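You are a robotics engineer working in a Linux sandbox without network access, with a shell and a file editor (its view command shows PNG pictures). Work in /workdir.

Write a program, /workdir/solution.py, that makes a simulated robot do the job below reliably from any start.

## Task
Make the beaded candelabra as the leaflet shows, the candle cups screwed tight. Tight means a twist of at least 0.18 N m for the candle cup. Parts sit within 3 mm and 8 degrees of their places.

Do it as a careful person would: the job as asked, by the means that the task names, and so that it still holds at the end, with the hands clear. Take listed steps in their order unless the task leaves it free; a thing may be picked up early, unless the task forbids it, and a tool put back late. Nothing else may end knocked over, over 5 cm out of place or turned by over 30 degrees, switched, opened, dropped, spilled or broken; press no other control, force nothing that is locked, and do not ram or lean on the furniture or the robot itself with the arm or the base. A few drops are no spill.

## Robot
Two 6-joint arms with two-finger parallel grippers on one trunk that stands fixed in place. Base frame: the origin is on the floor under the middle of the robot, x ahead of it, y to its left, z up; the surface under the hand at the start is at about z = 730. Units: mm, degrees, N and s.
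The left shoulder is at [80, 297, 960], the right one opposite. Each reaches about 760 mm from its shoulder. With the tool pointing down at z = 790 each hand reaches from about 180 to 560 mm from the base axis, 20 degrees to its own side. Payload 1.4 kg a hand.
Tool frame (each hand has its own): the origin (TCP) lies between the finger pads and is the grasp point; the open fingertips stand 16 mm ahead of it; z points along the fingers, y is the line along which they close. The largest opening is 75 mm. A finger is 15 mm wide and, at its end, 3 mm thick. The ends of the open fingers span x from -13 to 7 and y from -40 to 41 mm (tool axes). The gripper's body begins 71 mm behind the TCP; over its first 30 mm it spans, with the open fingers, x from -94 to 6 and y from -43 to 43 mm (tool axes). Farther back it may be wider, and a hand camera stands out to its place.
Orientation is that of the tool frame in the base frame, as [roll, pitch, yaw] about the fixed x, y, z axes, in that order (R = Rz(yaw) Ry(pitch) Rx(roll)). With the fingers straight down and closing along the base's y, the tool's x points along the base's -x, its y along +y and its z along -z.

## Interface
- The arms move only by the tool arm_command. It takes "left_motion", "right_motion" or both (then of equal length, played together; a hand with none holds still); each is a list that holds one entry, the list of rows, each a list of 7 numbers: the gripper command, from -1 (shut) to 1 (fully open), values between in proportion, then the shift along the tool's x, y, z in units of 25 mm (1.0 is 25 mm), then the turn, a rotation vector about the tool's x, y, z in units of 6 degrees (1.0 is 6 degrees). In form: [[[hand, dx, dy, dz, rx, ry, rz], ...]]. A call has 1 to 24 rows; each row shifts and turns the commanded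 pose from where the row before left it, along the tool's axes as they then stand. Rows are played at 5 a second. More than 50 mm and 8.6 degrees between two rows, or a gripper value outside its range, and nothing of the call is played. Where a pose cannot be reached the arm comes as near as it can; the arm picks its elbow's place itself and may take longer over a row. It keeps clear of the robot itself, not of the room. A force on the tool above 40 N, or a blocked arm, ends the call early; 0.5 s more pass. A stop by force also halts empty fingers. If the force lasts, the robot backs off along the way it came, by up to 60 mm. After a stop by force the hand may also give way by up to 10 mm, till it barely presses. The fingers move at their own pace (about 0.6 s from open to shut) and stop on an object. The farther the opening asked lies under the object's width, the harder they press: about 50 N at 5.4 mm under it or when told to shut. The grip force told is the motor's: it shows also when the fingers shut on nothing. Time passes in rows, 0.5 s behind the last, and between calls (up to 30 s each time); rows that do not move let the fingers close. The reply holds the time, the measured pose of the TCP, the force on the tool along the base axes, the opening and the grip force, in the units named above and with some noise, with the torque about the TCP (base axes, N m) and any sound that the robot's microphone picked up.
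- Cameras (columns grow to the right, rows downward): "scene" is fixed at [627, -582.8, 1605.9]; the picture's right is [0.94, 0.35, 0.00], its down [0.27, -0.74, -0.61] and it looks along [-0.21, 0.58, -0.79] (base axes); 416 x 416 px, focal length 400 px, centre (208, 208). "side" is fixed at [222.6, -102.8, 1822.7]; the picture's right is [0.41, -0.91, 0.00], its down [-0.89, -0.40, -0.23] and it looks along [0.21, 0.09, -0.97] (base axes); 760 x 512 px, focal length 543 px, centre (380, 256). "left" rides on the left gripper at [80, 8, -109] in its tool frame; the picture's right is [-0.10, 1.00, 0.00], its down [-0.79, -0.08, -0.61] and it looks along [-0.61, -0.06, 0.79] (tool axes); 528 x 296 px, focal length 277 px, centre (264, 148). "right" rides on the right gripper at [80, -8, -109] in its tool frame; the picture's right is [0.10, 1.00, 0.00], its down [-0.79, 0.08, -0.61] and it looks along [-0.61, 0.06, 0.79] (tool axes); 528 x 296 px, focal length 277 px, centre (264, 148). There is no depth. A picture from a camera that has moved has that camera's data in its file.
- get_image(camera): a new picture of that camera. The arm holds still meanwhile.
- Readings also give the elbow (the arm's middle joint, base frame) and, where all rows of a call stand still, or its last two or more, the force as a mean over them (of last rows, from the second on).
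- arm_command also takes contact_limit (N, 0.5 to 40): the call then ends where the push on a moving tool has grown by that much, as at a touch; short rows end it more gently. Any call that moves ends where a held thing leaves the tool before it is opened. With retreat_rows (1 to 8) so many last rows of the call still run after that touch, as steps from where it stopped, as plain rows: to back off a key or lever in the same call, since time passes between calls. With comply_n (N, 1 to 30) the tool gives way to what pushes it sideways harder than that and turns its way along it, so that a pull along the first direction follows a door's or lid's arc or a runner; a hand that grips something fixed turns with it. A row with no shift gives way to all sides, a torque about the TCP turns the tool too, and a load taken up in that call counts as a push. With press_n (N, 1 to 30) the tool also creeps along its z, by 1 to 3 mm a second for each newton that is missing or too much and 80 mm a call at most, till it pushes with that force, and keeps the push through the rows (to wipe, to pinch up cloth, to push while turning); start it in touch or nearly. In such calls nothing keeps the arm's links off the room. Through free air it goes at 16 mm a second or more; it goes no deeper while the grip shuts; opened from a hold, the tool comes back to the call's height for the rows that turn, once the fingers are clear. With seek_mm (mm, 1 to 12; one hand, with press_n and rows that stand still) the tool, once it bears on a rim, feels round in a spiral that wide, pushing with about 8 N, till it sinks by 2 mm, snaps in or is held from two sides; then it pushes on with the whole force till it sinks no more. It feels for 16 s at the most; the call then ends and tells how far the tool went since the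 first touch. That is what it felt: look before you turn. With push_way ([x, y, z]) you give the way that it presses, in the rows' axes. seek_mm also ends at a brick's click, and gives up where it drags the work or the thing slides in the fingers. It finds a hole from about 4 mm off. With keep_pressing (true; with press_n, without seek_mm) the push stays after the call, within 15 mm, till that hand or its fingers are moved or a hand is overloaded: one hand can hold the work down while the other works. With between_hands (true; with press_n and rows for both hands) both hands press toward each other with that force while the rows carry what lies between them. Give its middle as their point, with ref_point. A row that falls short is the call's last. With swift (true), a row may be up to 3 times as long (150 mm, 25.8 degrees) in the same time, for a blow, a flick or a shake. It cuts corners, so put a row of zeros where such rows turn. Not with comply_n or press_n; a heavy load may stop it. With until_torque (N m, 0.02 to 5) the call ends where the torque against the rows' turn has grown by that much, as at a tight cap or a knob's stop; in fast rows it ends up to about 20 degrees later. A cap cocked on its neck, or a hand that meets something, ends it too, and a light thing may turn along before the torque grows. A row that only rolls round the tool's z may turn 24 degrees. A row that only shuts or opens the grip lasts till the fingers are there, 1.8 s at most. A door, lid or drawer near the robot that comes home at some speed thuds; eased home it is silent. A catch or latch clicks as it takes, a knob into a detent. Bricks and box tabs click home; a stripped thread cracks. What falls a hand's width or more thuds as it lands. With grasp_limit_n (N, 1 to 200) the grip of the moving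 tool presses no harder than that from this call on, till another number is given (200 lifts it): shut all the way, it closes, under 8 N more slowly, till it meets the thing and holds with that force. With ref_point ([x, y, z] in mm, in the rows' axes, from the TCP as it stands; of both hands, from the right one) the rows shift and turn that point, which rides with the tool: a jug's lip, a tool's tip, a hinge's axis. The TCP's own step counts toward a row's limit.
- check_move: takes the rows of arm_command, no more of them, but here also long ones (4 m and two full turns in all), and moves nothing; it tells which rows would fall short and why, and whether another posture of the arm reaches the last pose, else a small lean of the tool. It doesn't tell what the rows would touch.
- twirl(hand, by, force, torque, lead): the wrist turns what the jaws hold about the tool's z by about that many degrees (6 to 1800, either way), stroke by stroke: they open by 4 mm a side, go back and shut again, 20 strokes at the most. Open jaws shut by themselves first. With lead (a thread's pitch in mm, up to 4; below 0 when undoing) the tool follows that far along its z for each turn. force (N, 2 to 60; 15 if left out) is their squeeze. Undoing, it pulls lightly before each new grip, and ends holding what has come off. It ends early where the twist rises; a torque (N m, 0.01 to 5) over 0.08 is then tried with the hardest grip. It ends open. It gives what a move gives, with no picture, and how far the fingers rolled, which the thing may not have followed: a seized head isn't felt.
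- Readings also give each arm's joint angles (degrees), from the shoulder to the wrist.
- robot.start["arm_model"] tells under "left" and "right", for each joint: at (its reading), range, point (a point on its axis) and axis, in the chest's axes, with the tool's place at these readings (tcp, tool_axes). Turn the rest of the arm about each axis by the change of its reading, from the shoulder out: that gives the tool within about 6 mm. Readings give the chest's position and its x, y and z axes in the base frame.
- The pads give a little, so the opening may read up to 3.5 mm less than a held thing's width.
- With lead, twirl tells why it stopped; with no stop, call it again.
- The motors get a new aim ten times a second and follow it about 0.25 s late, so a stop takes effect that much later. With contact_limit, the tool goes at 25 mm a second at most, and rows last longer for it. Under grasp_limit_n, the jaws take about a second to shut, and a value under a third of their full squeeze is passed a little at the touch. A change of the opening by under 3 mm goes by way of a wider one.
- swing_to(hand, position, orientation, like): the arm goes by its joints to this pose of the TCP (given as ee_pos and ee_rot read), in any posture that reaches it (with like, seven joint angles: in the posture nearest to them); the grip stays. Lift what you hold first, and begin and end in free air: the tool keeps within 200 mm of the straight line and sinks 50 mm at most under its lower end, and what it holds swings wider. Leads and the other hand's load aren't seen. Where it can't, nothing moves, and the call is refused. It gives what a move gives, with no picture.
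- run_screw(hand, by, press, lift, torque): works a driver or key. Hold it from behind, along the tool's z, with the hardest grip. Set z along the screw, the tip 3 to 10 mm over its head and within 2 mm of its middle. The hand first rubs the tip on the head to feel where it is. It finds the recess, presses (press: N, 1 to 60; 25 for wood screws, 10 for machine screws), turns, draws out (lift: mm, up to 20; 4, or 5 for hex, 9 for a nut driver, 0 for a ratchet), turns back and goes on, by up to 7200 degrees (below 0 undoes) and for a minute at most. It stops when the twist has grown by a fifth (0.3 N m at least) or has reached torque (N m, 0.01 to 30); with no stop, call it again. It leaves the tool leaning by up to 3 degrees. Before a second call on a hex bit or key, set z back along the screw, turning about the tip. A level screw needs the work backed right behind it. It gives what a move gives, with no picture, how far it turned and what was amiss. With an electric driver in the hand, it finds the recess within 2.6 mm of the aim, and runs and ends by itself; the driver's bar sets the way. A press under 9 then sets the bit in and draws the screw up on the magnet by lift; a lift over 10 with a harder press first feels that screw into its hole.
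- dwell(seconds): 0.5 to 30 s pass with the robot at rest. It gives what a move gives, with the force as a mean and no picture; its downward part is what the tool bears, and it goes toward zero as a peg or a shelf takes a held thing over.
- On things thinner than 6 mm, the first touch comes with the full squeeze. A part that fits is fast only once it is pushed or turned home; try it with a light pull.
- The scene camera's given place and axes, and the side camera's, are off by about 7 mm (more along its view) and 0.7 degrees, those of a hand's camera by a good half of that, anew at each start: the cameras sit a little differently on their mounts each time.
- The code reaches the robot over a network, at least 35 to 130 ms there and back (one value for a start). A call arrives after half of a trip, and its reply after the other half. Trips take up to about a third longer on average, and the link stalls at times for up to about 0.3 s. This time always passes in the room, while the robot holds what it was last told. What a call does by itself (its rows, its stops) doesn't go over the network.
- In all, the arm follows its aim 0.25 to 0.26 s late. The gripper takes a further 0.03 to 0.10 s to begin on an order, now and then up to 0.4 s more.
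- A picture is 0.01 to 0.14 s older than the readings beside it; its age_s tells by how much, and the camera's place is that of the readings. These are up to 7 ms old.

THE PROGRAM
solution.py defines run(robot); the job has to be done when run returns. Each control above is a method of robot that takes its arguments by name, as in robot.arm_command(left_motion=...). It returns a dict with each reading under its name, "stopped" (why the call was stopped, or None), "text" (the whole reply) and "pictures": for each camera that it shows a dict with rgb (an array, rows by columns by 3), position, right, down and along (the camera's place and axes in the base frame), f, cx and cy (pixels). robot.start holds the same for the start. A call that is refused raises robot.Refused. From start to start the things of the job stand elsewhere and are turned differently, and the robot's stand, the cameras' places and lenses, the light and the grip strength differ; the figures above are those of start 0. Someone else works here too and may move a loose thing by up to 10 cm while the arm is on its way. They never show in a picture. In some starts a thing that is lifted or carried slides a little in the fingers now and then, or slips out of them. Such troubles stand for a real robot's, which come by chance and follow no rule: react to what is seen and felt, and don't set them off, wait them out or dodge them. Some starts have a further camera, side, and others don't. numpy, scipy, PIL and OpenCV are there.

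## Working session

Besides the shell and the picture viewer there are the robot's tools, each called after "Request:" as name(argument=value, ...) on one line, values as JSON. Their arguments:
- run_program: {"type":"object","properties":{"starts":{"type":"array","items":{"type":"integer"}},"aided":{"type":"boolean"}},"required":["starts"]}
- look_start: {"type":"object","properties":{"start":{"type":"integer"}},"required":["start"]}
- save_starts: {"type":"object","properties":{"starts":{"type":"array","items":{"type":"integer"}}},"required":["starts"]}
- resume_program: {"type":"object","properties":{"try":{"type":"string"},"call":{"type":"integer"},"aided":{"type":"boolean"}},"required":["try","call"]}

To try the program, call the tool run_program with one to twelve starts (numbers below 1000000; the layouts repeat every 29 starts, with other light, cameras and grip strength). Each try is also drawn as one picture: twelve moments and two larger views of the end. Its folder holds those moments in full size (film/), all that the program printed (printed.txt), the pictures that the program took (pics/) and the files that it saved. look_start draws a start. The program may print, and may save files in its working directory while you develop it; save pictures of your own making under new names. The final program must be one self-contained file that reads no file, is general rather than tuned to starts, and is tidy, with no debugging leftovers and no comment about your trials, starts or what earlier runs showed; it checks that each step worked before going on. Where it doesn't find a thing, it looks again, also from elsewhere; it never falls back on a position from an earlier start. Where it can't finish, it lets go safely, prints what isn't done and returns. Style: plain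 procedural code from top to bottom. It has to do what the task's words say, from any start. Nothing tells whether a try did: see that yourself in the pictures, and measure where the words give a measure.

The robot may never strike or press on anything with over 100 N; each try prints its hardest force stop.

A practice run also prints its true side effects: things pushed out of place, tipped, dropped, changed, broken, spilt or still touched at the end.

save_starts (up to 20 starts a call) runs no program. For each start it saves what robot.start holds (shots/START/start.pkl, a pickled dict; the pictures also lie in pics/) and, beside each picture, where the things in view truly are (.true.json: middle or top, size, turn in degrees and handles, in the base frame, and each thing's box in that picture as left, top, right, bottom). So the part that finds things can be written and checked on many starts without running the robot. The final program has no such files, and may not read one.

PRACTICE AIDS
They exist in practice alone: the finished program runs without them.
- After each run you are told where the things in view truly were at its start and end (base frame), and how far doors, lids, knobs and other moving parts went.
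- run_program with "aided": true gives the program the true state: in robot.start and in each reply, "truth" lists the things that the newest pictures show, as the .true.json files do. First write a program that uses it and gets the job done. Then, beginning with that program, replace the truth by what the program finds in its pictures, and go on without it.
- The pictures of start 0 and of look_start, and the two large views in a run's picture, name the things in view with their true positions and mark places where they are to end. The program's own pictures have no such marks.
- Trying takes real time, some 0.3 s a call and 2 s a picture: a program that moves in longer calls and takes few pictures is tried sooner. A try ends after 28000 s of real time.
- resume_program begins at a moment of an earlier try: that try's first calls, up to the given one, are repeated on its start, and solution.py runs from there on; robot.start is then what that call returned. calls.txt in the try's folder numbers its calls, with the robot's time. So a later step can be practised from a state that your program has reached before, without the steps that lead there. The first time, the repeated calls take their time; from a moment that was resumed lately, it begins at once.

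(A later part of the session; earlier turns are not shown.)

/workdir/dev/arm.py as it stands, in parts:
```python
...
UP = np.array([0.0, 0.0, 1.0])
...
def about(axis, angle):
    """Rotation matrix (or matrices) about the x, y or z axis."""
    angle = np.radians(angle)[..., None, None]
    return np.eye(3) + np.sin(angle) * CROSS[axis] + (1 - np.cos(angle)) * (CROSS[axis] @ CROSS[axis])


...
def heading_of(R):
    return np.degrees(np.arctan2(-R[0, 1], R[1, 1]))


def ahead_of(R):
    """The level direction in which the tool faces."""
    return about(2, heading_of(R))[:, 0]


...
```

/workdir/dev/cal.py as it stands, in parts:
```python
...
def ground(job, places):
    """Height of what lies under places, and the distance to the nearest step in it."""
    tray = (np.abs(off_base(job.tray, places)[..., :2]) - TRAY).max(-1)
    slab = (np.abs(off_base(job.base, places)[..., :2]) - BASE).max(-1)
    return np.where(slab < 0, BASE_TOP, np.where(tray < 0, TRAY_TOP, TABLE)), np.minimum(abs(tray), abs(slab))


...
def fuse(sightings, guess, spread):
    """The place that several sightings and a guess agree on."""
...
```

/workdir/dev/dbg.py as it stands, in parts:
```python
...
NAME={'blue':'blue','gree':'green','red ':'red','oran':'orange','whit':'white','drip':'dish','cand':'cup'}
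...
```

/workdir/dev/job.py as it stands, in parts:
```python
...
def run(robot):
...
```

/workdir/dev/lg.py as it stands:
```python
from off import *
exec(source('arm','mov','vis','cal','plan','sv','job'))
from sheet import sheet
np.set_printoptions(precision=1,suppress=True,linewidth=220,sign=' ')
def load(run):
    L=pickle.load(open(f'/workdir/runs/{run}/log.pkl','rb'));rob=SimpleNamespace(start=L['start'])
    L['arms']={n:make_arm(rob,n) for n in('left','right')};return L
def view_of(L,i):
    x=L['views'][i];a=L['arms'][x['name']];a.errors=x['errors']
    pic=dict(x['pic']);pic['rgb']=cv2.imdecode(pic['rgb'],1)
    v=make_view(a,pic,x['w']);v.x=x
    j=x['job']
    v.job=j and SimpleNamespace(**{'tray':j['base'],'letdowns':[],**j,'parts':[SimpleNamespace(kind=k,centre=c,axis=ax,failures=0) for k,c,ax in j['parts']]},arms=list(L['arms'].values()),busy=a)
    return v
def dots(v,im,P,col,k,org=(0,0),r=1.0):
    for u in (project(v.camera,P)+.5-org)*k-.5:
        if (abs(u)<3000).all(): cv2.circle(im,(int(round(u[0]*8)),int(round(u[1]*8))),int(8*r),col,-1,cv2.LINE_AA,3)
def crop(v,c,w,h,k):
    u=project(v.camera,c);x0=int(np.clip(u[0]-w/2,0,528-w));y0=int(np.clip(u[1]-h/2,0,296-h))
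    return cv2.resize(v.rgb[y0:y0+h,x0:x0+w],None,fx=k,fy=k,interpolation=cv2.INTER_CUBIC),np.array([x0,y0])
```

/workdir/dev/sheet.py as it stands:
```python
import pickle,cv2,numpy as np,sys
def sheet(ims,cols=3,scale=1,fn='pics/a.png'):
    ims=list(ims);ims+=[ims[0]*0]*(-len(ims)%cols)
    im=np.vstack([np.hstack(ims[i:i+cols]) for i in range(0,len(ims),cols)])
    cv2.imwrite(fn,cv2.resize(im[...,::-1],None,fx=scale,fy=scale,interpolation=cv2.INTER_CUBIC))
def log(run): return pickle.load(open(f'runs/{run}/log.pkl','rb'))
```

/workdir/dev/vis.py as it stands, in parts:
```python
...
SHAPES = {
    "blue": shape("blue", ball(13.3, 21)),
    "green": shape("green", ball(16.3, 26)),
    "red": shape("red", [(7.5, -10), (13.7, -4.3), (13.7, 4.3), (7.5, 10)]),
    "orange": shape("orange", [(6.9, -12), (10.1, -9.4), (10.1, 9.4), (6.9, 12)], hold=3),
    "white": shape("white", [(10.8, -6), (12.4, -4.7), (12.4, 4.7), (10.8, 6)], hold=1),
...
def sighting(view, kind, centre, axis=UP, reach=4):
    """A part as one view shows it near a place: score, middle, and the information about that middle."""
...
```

View /workdir/pics/a.png

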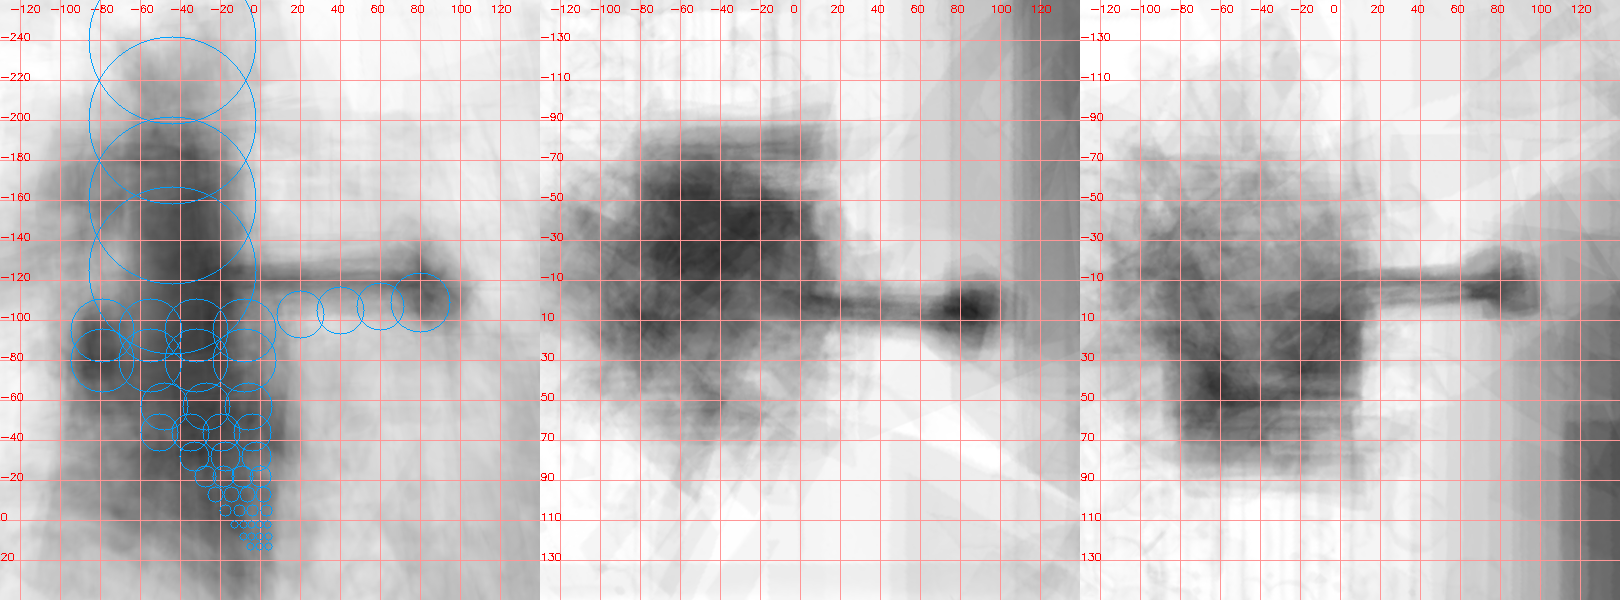

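```bash
cd /workdir && cat > dev/w20.py <<'E'
from lg import *
import glob
from multiprocessing import Pool
def one(run):
    L=load(run);out=[]
    for i,x in enumerate(L['views']):
        if not x['who'].startswith('look_closely'): continue
        v=view_of(L,i);p,R=v.tool;T=[t for t in x['truth'] or [] if t['tilt']<5]
        t=min(T,key=lambda t:np.linalg.norm(t['centre']-(p-52*UP+20*ahead_of(R))),default=None)
        if t is None: continue
        kind=NAME[t['name'][:4]];c=np.array(t['centre'],float)
        s=sighting(v,kind,c,reach=5)
        if s is None or s.score<.5: continue
        s=sighting(v,kind,s.centre,reach=1);ray=(c-v.camera[0]);d=np.linalg.norm(ray);ray/=d
        A=about(2,heading_of(R));tilt=np.degrees(np.arccos(-R[2,2]))
        rest=np.append(c[:2],ground(v.job,c)[0]+SHAPES[kind].half)
        out.append((kind,tilt,v.q[2],(s.centre-c)@ray,(fuse([s],rest,[50,50,.5])-c)@A[:,0],(fuse([s],rest,[50,50,2])-c)@A[:,0],(s.centre-c)@A[:,1],(s.centre-c)[2],d,run[9:],i))
    return out
R=sum(Pool(2).map(one,[f.split('/')[-1] for f in sorted(glob.glob('runs/014_*'))]),[])
pickle.dump(R,open('/tmp/w20.pkl','wb'))
for k in SHAPES:
    X=np.array([r[1:9] for r in R if r[0]==k and r[1]<45])
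    if len(X): print(k,len(X),'ray, ahead(z .5), ahead(z 2), side, z: mean',X[:,2:7].mean(0),'sd',X[:,2:7].std(0))
for r in R:
    if r[1]>=45: print(r[0],np.array(r[1:9]),r[9:])
E
python3 dev/w20.py
```

```text
blue 43 ray, ahead(z .5), ahead(z 2), side, z: mean [ 3.1 -0.5  0.6 -0.2 -2. ] sd [ 4.6  3.6  3.   3.   2. ]
green 15 ray, ahead(z .5), ahead(z 2), side, z: mean [ 2.8  0.2  1.2  0.6 -2. ] sd [ 3.9  3.5  3.1  1.4  2.2]
red 19 ray, ahead(z .5), ahead(z 2), side, z: mean [ 1.6 -1.3 -0.3  0.8 -1.7] sd [ 1.7  1.6  1.4  1.4  1.2]
orange 28 ray, ahead(z .5), ahead(z 2), side, z: mean [-0.9 -1.1 -1.  -0.   0. ] sd [ 1.9  1.8  1.3  1.3  1.7]
white 34 ray, ahead(z .5), ahead(z 2), side, z: mean [ 3.6 -0.6  0.6  0.3 -2.7] sd [ 3.2  2.   1.8  1.   2.2]
dish 24 ray, ahead(z .5), ahead(z 2), side, z: mean [-0.3 -1.9 -1.3 -0.2 -0.9] sd [ 1.8  1.3  1.   1.3  1.7]
cup 8 ray, ahead(z .5), ahead(z 2), side, z: mean [ 3.4 -1.7  0.1 -0.  -3.5] sd [ 1.5  1.   1.   0.9  1.2]
dish [ 46.6  45.1  -3.   -0.8  -1.9   2.9   1.5 172.5] ('40', 72)
green [ 55.9  63.8   0.4  -6.6  -2.3   2.6  -4.5 165.9] ('41', 36)
cup [ 55.9 122.    4.5 -18.5  -6.    4.   -6.2 314.7] ('44', 32)
cup [ 55.7  45.9   1.2 -13.5  -4.1  -1.2  -6.7 265.8] ('44', 33)
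orange [ 56.   51.3   6.7   2.8   5.1  -1.9  -2.  170.7] ('45', 26)
white [ 46.7  45.3   6.2  -2.3   1.8  -0.2  -4.8 172.5] ('45', 41)
cup [ 47.1  53.9   4.8  -2.1   1.4   1.8  -4.8 169.8] ('46', 26)
dish [ 47.1  77.3  -4.1  -5.7  -5.2  -0.9  -0.9 168.6] ('46', 68)
white [ 52.9  44.7  -0.5  -6.2  -3.2  -1.6  -2.6 175.6] ('48', 42)
white [ 53.1  46.1  -0.2  -4.9  -2.4  -1.5  -2.1 176.5] ('48', 46)
white [ 46.9  41.4  -2.1  -7.7  -5.4   1.4  -2.8 167.5] ('50', 44)
white [ 46.7  38.6  -3.8  -8.5  -6.6  -0.9  -2.2 181.6] ('50', 46)
white [ 55.7  47.5  -1.   -7.6  -4.2  -1.5  -3.3 164.2] ('50', 50)
white [ 55.6  46.7  -3.4  -9.1  -5.8   2.5  -3.  167. ] ('50', 51)
white [ 55.6  47.1  -3.5  -8.6  -5.7   2.4  -2.6 167.2] ('50', 52)
white [ 55.7  48.   -3.7  -9.2  -6.1   2.3  -2.8 170.4] ('50', 53)
white [ 55.8  47.1  -2.1  -8.4  -4.9   1.9  -3.1 169.6] ('50', 54)
white [ 55.5  45.9  -3.9  -8.7  -6.    2.6  -2.5 169.1] ('50', 55)
white [ 55.5  44.7  -4.3  -8.8  -6.4   1.8  -2.3 168.8] ('50', 56)
white [ 56.2  46.8  -3.6  -8.4  -5.6   2.4  -2.6 167.9] ('50', 57)
white [ 55.7  46.   -2.9  -9.2  -5.7   2.1  -3.1 168.5] ('50', 58)
white [ 55.9  44.5  -1.7  -9.1  -5.1   1.8  -3.8 167.3] ('50', 59)
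white [ 56.   45.1  -3.4  -7.4  -5.1   1.9  -2.1 167.7] ('50', 60)
white [ 55.8  45.4   8.9  -2.9   3.8   2.5  -5.8 168.5] ('50', 61)
orange [ 47.5  46.3   2.    1.1   1.6  -0.6  -0.6 161.8] ('55', 61)
red [ 56.2  53.5   1.7  -1.4   0.4  -0.8  -1.6 166.1] ('55', 65)
red [ 56.4  53.9   6.4  -1.7   2.4  -3.7  -2.1 254.7] ('55', 66)
```

```bash
cd /workdir && ls dev && wc -l dev/arm.py dev/mov.py dev/vis.py dev/cal.py dev/plan.py dev/sv.py dev/job.py && cat dev/mk.py && cat dev/arm.py
```

```text
arm.py
bases.pkl
bases.py
build.sh
cal.py
cal0.py
cal1.py
cal2.py
cal3.py
cal4.py
cal_old.py
colstat.py
common.py
crops.py
dbg.py
e1.py
e2.py
e3.py
far.py
fing.py
geo.py
geo2.py
job.py
kin.py
known.py
lg.py
lib0.py
mk.py
mov.py
mx.py
off.py
old
plan.py
pnp0.py
reach.py
refit.py
rep.py
sheet.py
show.py
sv.py
t1.py
t2.py
t3.py
t4.py
t5.py
v1.py
v2.py
v3.py
v4.py
v5.py
v6.py
vis.py
vis0.py
vis_old.py
w1.py
w10.py
w11.py
w12.py
w13.py
w14.py
w15.py
w16.py
w17.py
w18.py
w19.py
w2.py
w20.py
w3.py
w4.py
w5.py
w6.py
w7.py
w8.py
w9.py
x1.py
x2.py
x3.py
xlib.py
  149 dev/arm.py
  111 dev/mov.py
  304 dev/vis.py
  311 dev/cal.py
  270 dev/plan.py
  161 dev/sv.py
  361 dev/job.py
 1667 total
# usage: mk.py experiment.py  -> solution.py with logging; which(robot) gives the saved start nearest to this one
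import sys,os;sys.path.insert(0,'/workdir/dev');import common
from off import source
K={s:[*common.load(s)[0]['left_ee_pos'],*common.load(s)[0]['right_ee_pos']] for s in range(40)}
extra=''.join(source(n) for n in sys.argv[1:])
if extra: extra+=f'\nKEYS={K}\ndef which(robot): return min(KEYS,key=lambda s:np.linalg.norm(np.array(KEYS[s])-[*robot.start["left_ee_pos"],*robot.start["right_ee_pos"]]))\n'
s=source('arm','mov','vis','cal','plan','sv','job')+extra
compile(s,'solution.py','exec');open('/workdir/solution.py','w').write(s);print(s.count('\n'),'lines')
if extra:
    import pickle,glob,numpy as np
    C={}
    for f in glob.glob('/workdir/runs/*/cal.pkl'):
        E,base,P,leaf=pickle.load(open(f,'rb'));r=lambda x:np.round(x,2).tolist()
        C[int(f.split('start')[1].split('/')[0])]=(r(E),r(base),[(k,r(c)) for k,c in P],r(leaf))
    open('/workdir/solution.py','a').write(f'''CACHE={C}
def cached(robot):
    E,base,P,leaf=CACHE[which(robot)]
    job=SimpleNamespace(arms=[make_arm(robot,n) for n in("left","right")],busy=None,letdowns=[],held=None,stacks={{r:[] for r in ROD_TIP}},base=np.array(base),tray=np.array(base),leaflet=np.array(leaf),
        parts=[SimpleNamespace(kind=k,centre=np.array(c),axis=UP,failures=0) for k,c in P])
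    for a,e in zip(job.arms,E): a.errors=np.array(e);swing(a,station(a,*PARKED))
    STATE.job=job;return job
''')
import itertools
from types import SimpleNamespace

import cv2
import numpy as np
from scipy.optimize import least_squares
from scipy.spatial.transform import Rotation

UP = np.array([0.0, 0.0, 1.0])
CROSS = np.array([np.cross(np.eye(3), axis) for axis in np.eye(3)])

# ---------------------------------------------------------------- arm model

FLANGE = np.array([[0.0, 0, 1], [0, 1, 0], [-1, 0, 0]])
WRIST_TO_TCP = np.array([44.0, 0, 166.3])
# Expected size of each error of an arm: joint zeros, place and lean of its foot,
# joint gains, sag, and the place and turn of its camera.
SPREAD = np.array([0.7, 0.7, 0.8, 4, 2.5, 3] + [1.5] * 3 + [0.5] * 2 + [0.4] * 6 + [0.8] * 3 + [4] * 3 + [0.4] * 3)
USUAL = np.array([0, 0.3, 0.3] + [0] * 7 + [-0.55] + [0] * 4 + [-0.2, 0] + [0.2, 0.05, 0.38] + [0] * 6)
LIMITS = np.array([(-100, 100), (-20, 110), (20, 170), (-80, 84), (-80, 80), (-114, 114)])


def turn(vector):
    """Rotation matrix (or matrices) of a rotation vector in degrees."""
    return Rotation.from_rotvec(vector, degrees=True).as_matrix()


def about(axis, angle):
    """Rotation matrix (or matrices) about the x, y or z axis."""
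    angle = np.radians(angle)[..., None, None]
    return np.eye(3) + np.sin(angle) * CROSS[axis] + (1 - np.cos(angle)) * (CROSS[axis] @ CROSS[axis])


def angle_of(R):
    return Rotation.from_matrix(R).as_rotvec(degrees=True)


def attitude(heading, tilt):
    """Tool axes with level jaws, the fingers leaning from straight down toward heading."""
    return about(2, heading) @ about(1, -tilt) @ np.diag([-1.0, 1, -1])


def heading_of(R):
    return np.degrees(np.arctan2(-R[0, 1], R[1, 1]))


def ahead_of(R):
    """The level direction in which the tool faces."""
    return about(2, heading_of(R))[:, 0]


def forward(arm, q):
    """Nominal pose of the TCP for joint angles q (one set or many)."""
    q = np.moveaxis(q, -1, 0)
    R = about(2, q[0])
    p = arm.shoulder + R @ [20, 0, 0]
    for angle, link in ((q[1], [0, 0, 264]), (q[2] - 90, [245, 0, 60]), (q[3], [74, 0, 0])):
        R = R @ about(1, angle)
        p = p + R @ link
    R = R @ about(2, q[4]) @ about(0, q[5]) @ FLANGE
    return p + R @ WRIST_TO_TCP, R


def inverse(arm, p, R):
    """Nominal joint angles for a pose; a pose too far away gives the stretched arm."""
    w = p - arm.shoulder - R @ WRIST_TO_TCP
    swing = np.arctan2(w[1], w[0])
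    M = about(2, -np.degrees(swing)) @ R
    yaw, pitch = np.arcsin(M[1, 2]), np.arctan2(-M[2, 2], M[0, 2])
    N = (about(1, np.degrees(pitch)) @ about(2, np.degrees(yaw))).T @ M
    u, v = np.hypot(w[0], w[1]) - 20 - 74 * np.cos(pitch), w[2] + 74 * np.sin(pitch)
    upper, fore = 264, np.hypot(245, 60)
    bend = np.arccos(np.clip((u * u + v * v - upper ** 2 - fore ** 2) / (2 * upper * fore), -1, 1))
    lift = np.arctan2(u, v) - np.arctan2(fore * np.sin(bend), upper + fore * np.cos(bend))
    elbow = bend + np.arctan2(60, 245)
    return np.degrees([swing, lift, elbow, pitch - lift - elbow + np.pi / 2, yaw, np.arctan2(N[1, 0], -N[2, 0])])


def true_joints(q, errors):
    level = np.radians(np.cumsum(q[..., 1:4], -1) - [0, 90, 90])
    hand = np.cos(level[..., 2])
    fore = np.cos(level[..., 1] - 0.24) + 0.3 * hand
    q = q + errors[:6] + errors[11:17] * (q - [0, 25, 85, 50, 0, 0]) / 50
    q[..., 1:4] += errors[17:20] * np.stack([np.sin(level[..., 0]) + 0.7 * fore - 1, fore - 1, hand - 0.3], -1)
    return q


def true_pose(arm, q, errors):
    """Where the tool truly is when its joints read q."""
    lean = turn([errors[9], errors[10], 0])
    p, R = forward(arm, true_joints(q, errors))
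    middle = forward(arm, true_joints(arm.middle, errors))[0]
    return (p - middle) @ lean.T + forward(arm, arm.middle)[0] + errors[6:9], lean @ R


def camera_pose(arm, q, errors):
    p, R = true_pose(arm, q, errors)
    return p + R @ (arm.mount[0] + errors[20:23]), R @ arm.mount[1] @ turn(errors[23:26])


def within_limits(q, margin=0):
    return bool(np.all(np.abs(q - LIMITS.mean(1)) < np.ptp(LIMITS, axis=1) / 2 - margin))


def joints_for(arm, p, R, margin=0):
    """Joint readings at which the tool truly has this pose, or None if it is out of reach."""
    q = inverse(arm, p, R)
    if not within_limits(q, -3):
        return None
    for _ in range(8):
        reached = true_pose(arm, q, arm.errors)
        if np.linalg.norm(reached[0] - p) < 0.1 and np.abs(reached[1] - R).max() < 0.001:
            return q if within_limits(q, margin) and within_limits(true_joints(q, arm.errors), margin) else None
        goal = forward(arm, q)
        q = inverse(arm, goal[0] + p - reached[0], R @ reached[1].T @ goal[1])
    return None


def reading(reply, name):
    return (np.array(reply[name + "_ee_pos"]),
            Rotation.from_euler("xyz", reply[name + "_ee_rot"], degrees=True).as_matrix())


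def given_camera(picture):
    axes = np.array([picture["right"], picture["down"], picture["along"]]).T
    return np.array(picture["position"]), Rotation.from_matrix(axes).as_matrix()


def make_arm(robot, name):
    side = 1 if name == "left" else -1
    p, R = reading(robot.start, name)
    place, axes = given_camera(robot.start["pictures"][name])
    arm = SimpleNamespace(robot=robot, name=name, side=side, shoulder=np.array([60.0, 300 * side, 960]),
                          mount=(R.T @ (place - p), R.T @ axes), errors=USUAL,
                          aim=(p, R), grip=1.0, reply=robot.start)
    arm.middle = inverse(arm, np.array([420.0, 280 * side, 850]), attitude(0, 0))
    return arm


def joints_now(arm):
    return inverse(arm, *reading(arm.reply, arm.name))


def pose_now(arm):
    return true_pose(arm, joints_now(arm), arm.errors)


def pose_aimed(arm):
    return true_pose(arm, inverse(arm, *arm.aim), arm.errors)
```

```bash
cd /workdir && cat dev/mov.py dev/plan.py
```

```text
# ---------------------------------------------------------------- moving

def gap_between(first, last):
    """Shift and turn from one pose to another, in the first one's axes."""
    return first[1].T @ (last[0] - first[0]), angle_of(first[1].T @ last[1])


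def steps_between(first, last, count):
    spin = gap_between(first, last)[1]
    return [(first[0] + (last[0] - first[0]) * s, first[1] @ turn(spin * s)) for s in np.arange(1, count + 1) / count]


def play(arm, poses, **options):
    """Send the hand through nominal poses, as a rule one a row. Tells why it stopped early, else None."""
    steps = [arm.aim]
    for pose in poses:
        shift, spin = np.linalg.norm(gap_between(steps[-1], pose), axis=1)
        steps += steps_between(steps[-1], pose, int(max(shift / 48, spin / 8.4)) + 1)
    for first in range(0, len(steps) - 1, 24):
        path = steps[first:first + 25]
        rows = [[float(value) for value in (arm.grip, *shift / 25, *spin / 6)]
                for shift, spin in map(gap_between, path, path[1:])]
        arm.reply = arm.robot.arm_command(**{arm.name + "_motion": [rows]}, **options)
        stop = arm.reply["stopped"] or ("out of reach" if "out of reach" in arm.reply["text"] else None)
        arm.aim = path[-1]
        if stop:
            p, R = reading(arm.reply, arm.name)
            arm.aim = p, (nearest_on(path, p, R)[1] if "on the row's line" in stop else R)
            return stop
    return None


def nearest_on(path, p, R):
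    """The pose along a path of poses that lies nearest to the given one."""
    steps = path[:1] + [step for first, last in zip(path, path[1:]) for step in steps_between(first, last, 20)]
    return min(steps, key=lambda step: np.sum((step[0] - p) ** 2) + 1e4 * np.sum((step[1] - R) ** 2))


def resync(arm):
    """Correct the reckoned aim, which stops leave uncertain: in free air it lies close to the reading."""
    p, R = reading(arm.reply, arm.name)
    shift, spin = gap_between((p, R), arm.aim)
    arm.aim = p + R @ np.clip(shift, -1.5, 1.5), R @ turn(np.clip(spin, -0.7, 0.7))


def swing(arm, q):
    """Move by the joints, through free air, to the readings q."""
    start = inverse(arm, *arm.aim)
    for count in itertools.count(1):
        p, R = forward(arm, np.linspace(start, q, count + 1))
        spins = angle_of(np.swapaxes(R[:-1], 1, 2) @ R[1:])
        if np.linalg.norm(np.diff(p, axis=0), axis=1).max() < 40 and np.linalg.norm(spins, axis=1).max() < 8:
            halt = play(arm, list(zip(p[1:], R[1:])))
            resync(arm)
            return halt


def follow(arm, poses, **options):
    """Move the tool through true poses, as far as they can be reached; a straight elbow goes slowly, lest it swing."""
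    path = [joints_for(arm, p, R, margin=-1) for p, R in poses]
    stops = [inverse(arm, *arm.aim)] + [q for q in path if q is not None]
    steps = [q for a, b in zip(stops, stops[1:]) for q in np.linspace(a, b, int(7 * abs(b[2] - a[2]) / b[2]) + 2)[1:]]
    halt = play(arm, [forward(arm, q) for q in steps], **options)
    return halt or ("out of reach" if path[-1] is None else None)


def line(arm, p, R=None, pace=20, **options):
    """Move the TCP in a straight line to a true pose."""
    start = pose_aimed(arm)
    goal = p, start[1] if R is None else R
    shift, spin = np.linalg.norm(gap_between(start, goal), axis=1)
    return follow(arm, steps_between(start, goal, int(max(shift / pace, spin / 7)) + 1), **options)


def trailing(arm):
    return pose_aimed(arm)[0] - pose_now(arm)[0]


def steer(arm, point, goal):
    """Move so that a point of the tool frame comes to a goal, allowing for how the arm now trails its aim."""
    return line(arm, goal - pose_now(arm)[1] @ point + np.clip(trailing(arm), -6, 6))


def sink(arm, depth, force, pace=5):
    """Go straight down, at the most until something pushes back with this force."""
    return line(arm, pose_aimed(arm)[0] - depth * UP, pace=pace, contact_limit=force)


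def withdraw(arm, up, back):
    """Draw the hand up and back into free air, or further back where it can't rise."""
    p, R = pose_aimed(arm)
    goals = [p + up * UP - (back + more) * ahead_of(R) for more in (0, 15, 30)] + [p - (back + 20) * ahead_of(R)]
    line(arm, next((goal for goal in goals if joints_for(arm, goal, R) is not None), goals[0]), pace=15)
    resync(arm)


def shut_jaws(arm):
    arm.grip = -1.0
    play(arm, [arm.aim])


def open_jaws(arm, opening):
    arm.grip = opening / 37.5 - 1
    play(arm, [arm.aim] * 2)
    resync(arm)


def width(arm):
    return arm.reply[arm.name + "_width"]


# ---------------------------------------------------------------- keeping clear

def hand_spheres(opening, load=0):
    """The gripper, its camera, the wrist and a load of this radius as spheres in the tool frame."""
    spheres = [(80, 0, -109, 15), (60, 0, -107, 12), (40, 0, -105, 12), (20, 0, -103, 12), (1.5, 0, 10, load)]
    spheres += [(x, y, z, 16) for x in (-79, -55, -32, -8) for y in (-28, 0, 28) for z in (-80, -95)]
    spheres += [(-44, 0, z, 42) for z in (-125, -160, -200, -240)]
    for z in (13, 8, 2, -5, -13, -22, -32, -44, -57):
        r = max(np.interp(z, [-56, -10, 15], [12, 3.5, 1]), 2)
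        front = np.interp(z, [-38, -34, 15], [-60, -42, -5])
        for x in np.linspace(front + r, 6 - r, int((6 - front) / (2.2 * r)) + 1):
            spheres += [(x, side * (opening / 2 + r), z, r) for side in (1, -1)]
    spheres = np.array(spheres, float)
    return spheres[spheres[:, 3] > 0]


def stack_top(job, rod):
    return COLLAR_TOP + sum(2 * SHAPES[kind].half for kind in job.stacks[rod])


def obstacles(job, but=None):
    """All that stands on the table but one part or one rod's stack, as upright rounded boxes:
    x, y, yaw, half length, half width, rounding and top."""
    def box(frame, x, y, *size):
        return *on_base(frame, [x, y, 0])[:2], frame[2], *size

    front, right, left = job.leaflet
    boxes = [box(job.tray, 0, 0, *TRAY, 0, TRAY_TOP), box(job.base, 0, 0, *BASE, 0, BASE_TOP)]
    for side in (1, -1):
        boxes.append(box(job.tray, side * (TRAY[0] - 2), 0, 2, TRAY[1], 0, RIM_TOP))
        boxes.append(box(job.tray, 0, side * (TRAY[1] - 2), TRAY[0], 2, 0, RIM_TOP))
    for back, top in ((0, 750), (12, 800), (25, 860), (40, 920), (55, 1040)):
        boxes.append(box(job.tray, front + back + 100, (left + right) / 2, 100, (left - right) / 2, 0, top))
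    for rod, stack in job.stacks.items():
        boxes.append(box(job.base, 0, rod * ROD_SPACING, 0, 0, ROD_RADIUS, ROD_TIP[rod]))
        if rod != but and stack:
            radius = max(SHAPES[kind].radius for kind in stack)
            boxes.append(box(job.base, 0, rod * ROD_SPACING, 0, 0, radius, stack_top(job, rod)))
    for part in job.parts:
        if part is not but:
            form = SHAPES[part.kind]
            radius = form.radius if abs(part.axis[2]) > 0.9 else np.hypot(form.radius, form.half)
            boxes.append((*part.centre[:2], 0, 0, 0, radius, part.centre[2] + rest_height(part.kind, -part.axis)))
    return np.array(boxes, float)


def clearance(poses, spheres, boxes):
    """For each pose of the tool, the least gap between its spheres and the boxes or the bounds of the work space."""
    p, R = (np.array(column) for column in zip(*poses))
    x, y, z = np.moveaxis(p[:, None] + spheres[:, :3] @ np.swapaxes(R, 1, 2), -1, 0)
    gaps = np.where(z < 930, np.minimum(x - 140, 570 - np.abs(y)), 100)
    for bx, by, yaw, length, breadth, rounding, top in boxes:
        c, s = np.cos(np.radians(yaw)), np.sin(np.radians(yaw))
        beside = np.hypot(np.maximum(np.abs(c * (x - bx) + s * (y - by)) - length, 0),
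                          np.maximum(np.abs(c * (y - by) - s * (x - bx)) - breadth, 0))
        gaps = np.minimum(gaps, np.hypot(np.maximum(beside - rounding, 0), np.maximum(z - top, 0)))
    return (gaps - spheres[:, 3]).min(-1)


def bearing(arm, place):
    return np.degrees(np.arctan2(place[1] - arm.shoulder[1], place[0] - arm.shoulder[0]))


def raised(arm, q):
    """Joint readings for the same attitude above everything, drawn back as far as the reach demands."""
    p, R = true_pose(arm, q, arm.errors)
    inward = about(2, bearing(arm, p))[:, 0]
    ways = (joints_for(arm, np.append(p[:2], max(p[2], height)) - back * inward, R)
            for height in (965, 900, 850) for back in range(0, 160, 25))
    return next((way for way in ways if way is not None), q)


def travel(job, arm, q, load=0):
    """Swing to joint readings by the first route that keeps clear, else by the clearest."""
    start, spheres, boxes = inverse(arm, *arm.aim), hand_spheres(width(arm), load), obstacles(job)
    first, last = raised(arm, start), raised(arm, q)
    routes = []
    for stops in ([q], [(start + first) / 2, q], [(q + last) / 2, q], [first, q], [last, q], [first, last, q]):
        path = np.concatenate([np.linspace(a, b, 25) for a, b in zip([start] + stops, stops)])
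        p, R = true_pose(arm, path, arm.errors)
        gaps = np.minimum(clearance(zip(p, R), spheres, boxes), p[:, 2] - TABLE - 25)
        gone = np.append(0, np.cumsum(np.linalg.norm(np.diff(p, axis=0), axis=1)))
        wanted = np.minimum(20, np.minimum(gaps[0] - 4 + 0.15 * gone, gaps[-1] - 4 + 0.15 * (gone[-1] - gone)))
        routes.append((min((gaps - wanted).min(), 0), stops))
        if routes[-1][0] == 0:
            break
    for stop in max(routes, key=lambda route: route[0])[1]:
        halt = swing(arm, stop)
        if halt:
            return halt
    return None


# ---------------------------------------------------------------- choosing how to take and bring a part

# The leaflet's steps, as parts and their rods (1 left, 0 middle, -1 right).
STEPS = [("blue", 1), ("blue", -1), ("green", 0), ("white", 1), ("white", -1), ("white", 0),
         ("orange", 1), ("orange", -1), ("red", 0), ("orange", 0), ("red", 0), ("blue", 0),
         ("dish", 1), ("dish", -1), ("dish", 0), ("cup", 1), ("cup", -1), ("cup", 0)]
CUP_SEAT = 7.5
STEADY_ELBOW = 40
TILTS = (20, 26, 32, 38, 43, 47, 50, 53, 56)
BACK_TILTS = (-40, -33)
HEADING_STEPS = (0, 12, -12, 24, -24, 36, -36, 50, -50, 65, -65, 80, -80)


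def jaw_gap(kind):
    return 2 * SHAPES[kind].radius + 15


def grip_offset(kind, axis, tilt, lift=0):
    """Where a part's middle lies from the TCP, in the axes of a tool of heading 0 that keeps its fingertips and
    camera off the floor, and lift mm more; None if the pads can't reach down to it so."""
    c, s = np.cos(np.radians(tilt)), np.sin(np.radians(tilt))
    hold = SHAPES[kind].hold * axis
    tips = 15.5 * c + 6.5 * abs(s)
    height = max(tips + 1.5, 80 * s - 109 * c + 16) + lift - rest_height(kind, axis) - hold[2]
    if height - tips > 2:
        return None
    offset = attitude(0, tilt) @ [1.5, 0, np.clip((height - 1.5 * s) / c, 7, 14)]
    offset[2] = min(offset[2], -height)
    return offset - hold


def grasp_pose(part, heading, tilt, lift):
    offset = grip_offset(part.kind, part.axis @ about(2, heading), tilt, lift)
    return None if offset is None else (part.centre - about(2, heading) @ offset, attitude(heading, tilt))


def hover_pose(p, R):
    return p + 40 * UP - 15 * ahead_of(R), R


def effort(tilt, swerve, gap):
    """A cost for a way of holding the tool: steep or flat, turned aside, or close to other things."""
    return abs(tilt - 35) / 12 + (swerve / 40) ** 2 + max(12 - gap, 0) ** 2 / 25 + 30 * (gap < 0.5)


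def reachable(arm, poses, elbow=0):
    """Whether the arm can take all these poses, with its elbow bent at least so far."""
    return all(q is not None and q[2] > elbow for q in (joints_for(arm, p, R, margin=1) for p, R in poses))


def grasps(job, arm, part, tilt, headings, lifts):
    """Ways of this arm to take a part at a tilt, the cheapest first."""
    boxes = obstacles(job, but=part)
    boxes = boxes[boxes[:, -1] > ground(job, part.centre)[0] + 1]
    radial = bearing(arm, part.centre)
    ways = [SimpleNamespace(arm=arm, part=part, heading=heading, tilt=tilt, lift=lift,
                            pose=grasp_pose(part, heading, tilt, lift))
            for heading in headings for lift in lifts]
    ways = [way for way in ways if way.pose and within_limits(inverse(arm, *way.pose), -3)]
    if not ways:
        return
    spheres = hand_spheres(jaw_gap(part.kind))
    gaps = np.minimum(clearance([way.pose for way in ways], spheres, boxes),
                      clearance([hover_pose(*way.pose) for way in ways], spheres, boxes))
    for way, gap in zip(ways, gaps):
        way.cost = effort(tilt, (way.heading - radial + 180) % 360 - 180, gap) + way.lift / 2
    for way in sorted(ways, key=lambda way: way.cost):
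        if way.cost < 30 and reachable(arm, [way.pose, hover_pose(*way.pose)]):
            yield way


def seat_height(job, kind, rod):
    """Height of a part's middle once it is in its place."""
    return ROD_TIP[rod] + CUP_SEAT if kind == "cup" else stack_top(job, rod) + SHAPES[kind].half


def rod_pose(job, rod, height, heading, tilt, offset):
    return rod_point(job.base, rod, height) - about(2, heading) @ offset, attitude(heading, tilt)


def threading(job, arm, kind, rod, tilt):
    """The cheapest way of this arm to bring a part held at this tilt down a rod, or None."""
    offset, radial = grip_offset(kind, UP, tilt), bearing(arm, rod_point(job.base, rod, 0))
    if offset is None:
        return None
    top = ROD_TIP[rod] + SHAPES[kind].half
    heights = (top + 14, top, max(top - 25, seat_height(job, kind, rod)))
    spheres, boxes, ways = hand_spheres(jaw_gap(kind)), obstacles(job, but=rod), []
    for swerve in HEADING_STEPS[:9]:
        poses = [rod_pose(job, rod, height, radial + swerve, tilt, offset) for height in heights]
        if kind == "cup":
            poses.append(rod_pose(job, rod, heights[-1], radial + swerve - 40, tilt, offset))
        if within_limits(inverse(arm, *poses[0]), -3):
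            ways.append(SimpleNamespace(heading=radial + swerve, poses=poses,
                                        cost=effort(tilt, swerve, clearance(poses, spheres, boxes).min() + 2)))
    ways = sorted((way for way in ways if way.cost < 30), key=lambda way: way.cost)
    return next((way for way in ways if reachable(arm, way.poses, STEADY_ELBOW)), None)


def awkwardness(kind, axis):
    """A cost for letting a part go with this axis: it comes to stand, lies, stands on its head, or tumbles."""
    lean = lean_of(kind, axis)
    if lean < (10 if kind == "cup" else 20):
        return lean / 8
    if abs(lean - 90) < 10:
        return 15 + abs(lean - 90) / 8
    return 30 if lean > 170 else 60


def plan_direct(job, kind, rod):
    """The cheapest way to take a standing part of this kind straight to the rod, or None."""
    plans = []
    for arm, tilt in itertools.product(job.arms, TILTS):
        onto = threading(job, arm, kind, rod, tilt)
        for part in job.parts if onto else []:
            if part.kind == kind and lean_of(kind, part.axis) < 10:
                headings = bearing(arm, part.centre) + np.array(HEADING_STEPS)
                way = next(grasps(job, arm, part, tilt, headings, (0, 5) if SHAPES[kind].hold > 2 else (0,)), None)
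                if way:
                    way.onto = onto
                    way.cost += onto.cost + 0.5 * (arm is not job.busy) - rod * part.centre[1] / 100 + 5 * part.failures
                    plans.append(way)
    return min(plans, key=lambda way: way.cost, default=None)


def plan_shift(job, parts):
    """The cheapest way to take one of these parts in order to stand it up or bring it nearer, or None."""
    plans = []
    for part, arm in itertools.product(parts, job.arms):
        lying = abs(part.axis[2]) < 0.85
        headings = bearing(arm, part.centre) + np.arange(-84, 85, 6)
        if lying:
            headings = np.degrees(np.arctan2(part.axis[1], part.axis[0])) + np.array([0, 90, 180, 270])
        for tilt in TILTS + BACK_TILTS:
            for way in itertools.islice(grasps(job, arm, part, tilt, headings, (0, 2, 5, 8, 11, 13.5)), 4 if lying else 1):
                held = part.axis @ way.pose[1]
                way.cost += 5 * part.failures + min(awkwardness(part.kind, attitude(0, other) @ held)
                                                    for other in TILTS[:-2] + BACK_TILTS)
                way.onto = None
                plans.append(way)
    return min(plans, key=lambda way: way.cost, default=None)


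def hemmed_in(job, part):
    """Whether the growing stacks would bar the way to a part before its turn comes."""
    last = max(index for index, (kind, _) in enumerate(STEPS) if kind == part.kind)
    stacks = {rod: [kind for kind, other in STEPS[:last] if other == rod] for rod in ROD_TIP}
    later = SimpleNamespace(**{**vars(job), "stacks": stacks, "parts": [part]})
    ways = (way for arm in job.arms for tilt in TILTS
            for way in grasps(later, arm, part, tilt, bearing(arm, part.centre) + np.array(HEADING_STEPS), (0, 5)))
    return not any(way.cost < 7 for way in ways)


def plan_put(job, arm, held):
    """The best pose in which to set the held part down within both arms' reach, or None."""
    spots = [np.array([x, y, 0.0]) for x in range(310, 480, 20) for y in range(-200, 201, 25)]
    spots = [spot for spot in spots if ground(job, spot)[1] > 38
             and all(np.hypot(*(spot - part.centre)[:2]) > 60 for part in job.parts)]
    ways = []
    for tilt in sorted({*TILTS[:-2], *BACK_TILTS, min(held.tilt, 53)}):
        cost = awkwardness(held.kind, attitude(0, tilt) @ held.axis)
        for spot, swerve in itertools.product(spots, range(-90, 91, 30)):
            R = attitude(bearing(arm, spot) + swerve, tilt)
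            foot = -R @ held.axis
            askew = 1 - (foot[0] if held.kind == "cup" or held.kind == "dish" else abs(foot[0]))
            ways.append((cost + 4 * askew * (abs(foot[2]) < 0.5) + (swerve / 60) ** 2 + abs(spot[1]) / 80
                         + abs(spot[0] - 390) / 150, spot, R))
    spheres, boxes = hand_spheres(jaw_gap(held.kind)), obstacles(job)
    for _, spot, R in sorted(ways, key=lambda way: way[0]):
        floor = ground(job, spot)[0]
        pose = (spot + (floor + rest_height(held.kind, R @ held.axis)) * UP - R @ held.centre, R)
        poses = [pose, hover_pose(*pose)]
        if reachable(arm, poses) and clearance(poses, spheres, boxes[boxes[:, -1] > floor + 1]).min() > 6:
            return pose
    return None
```

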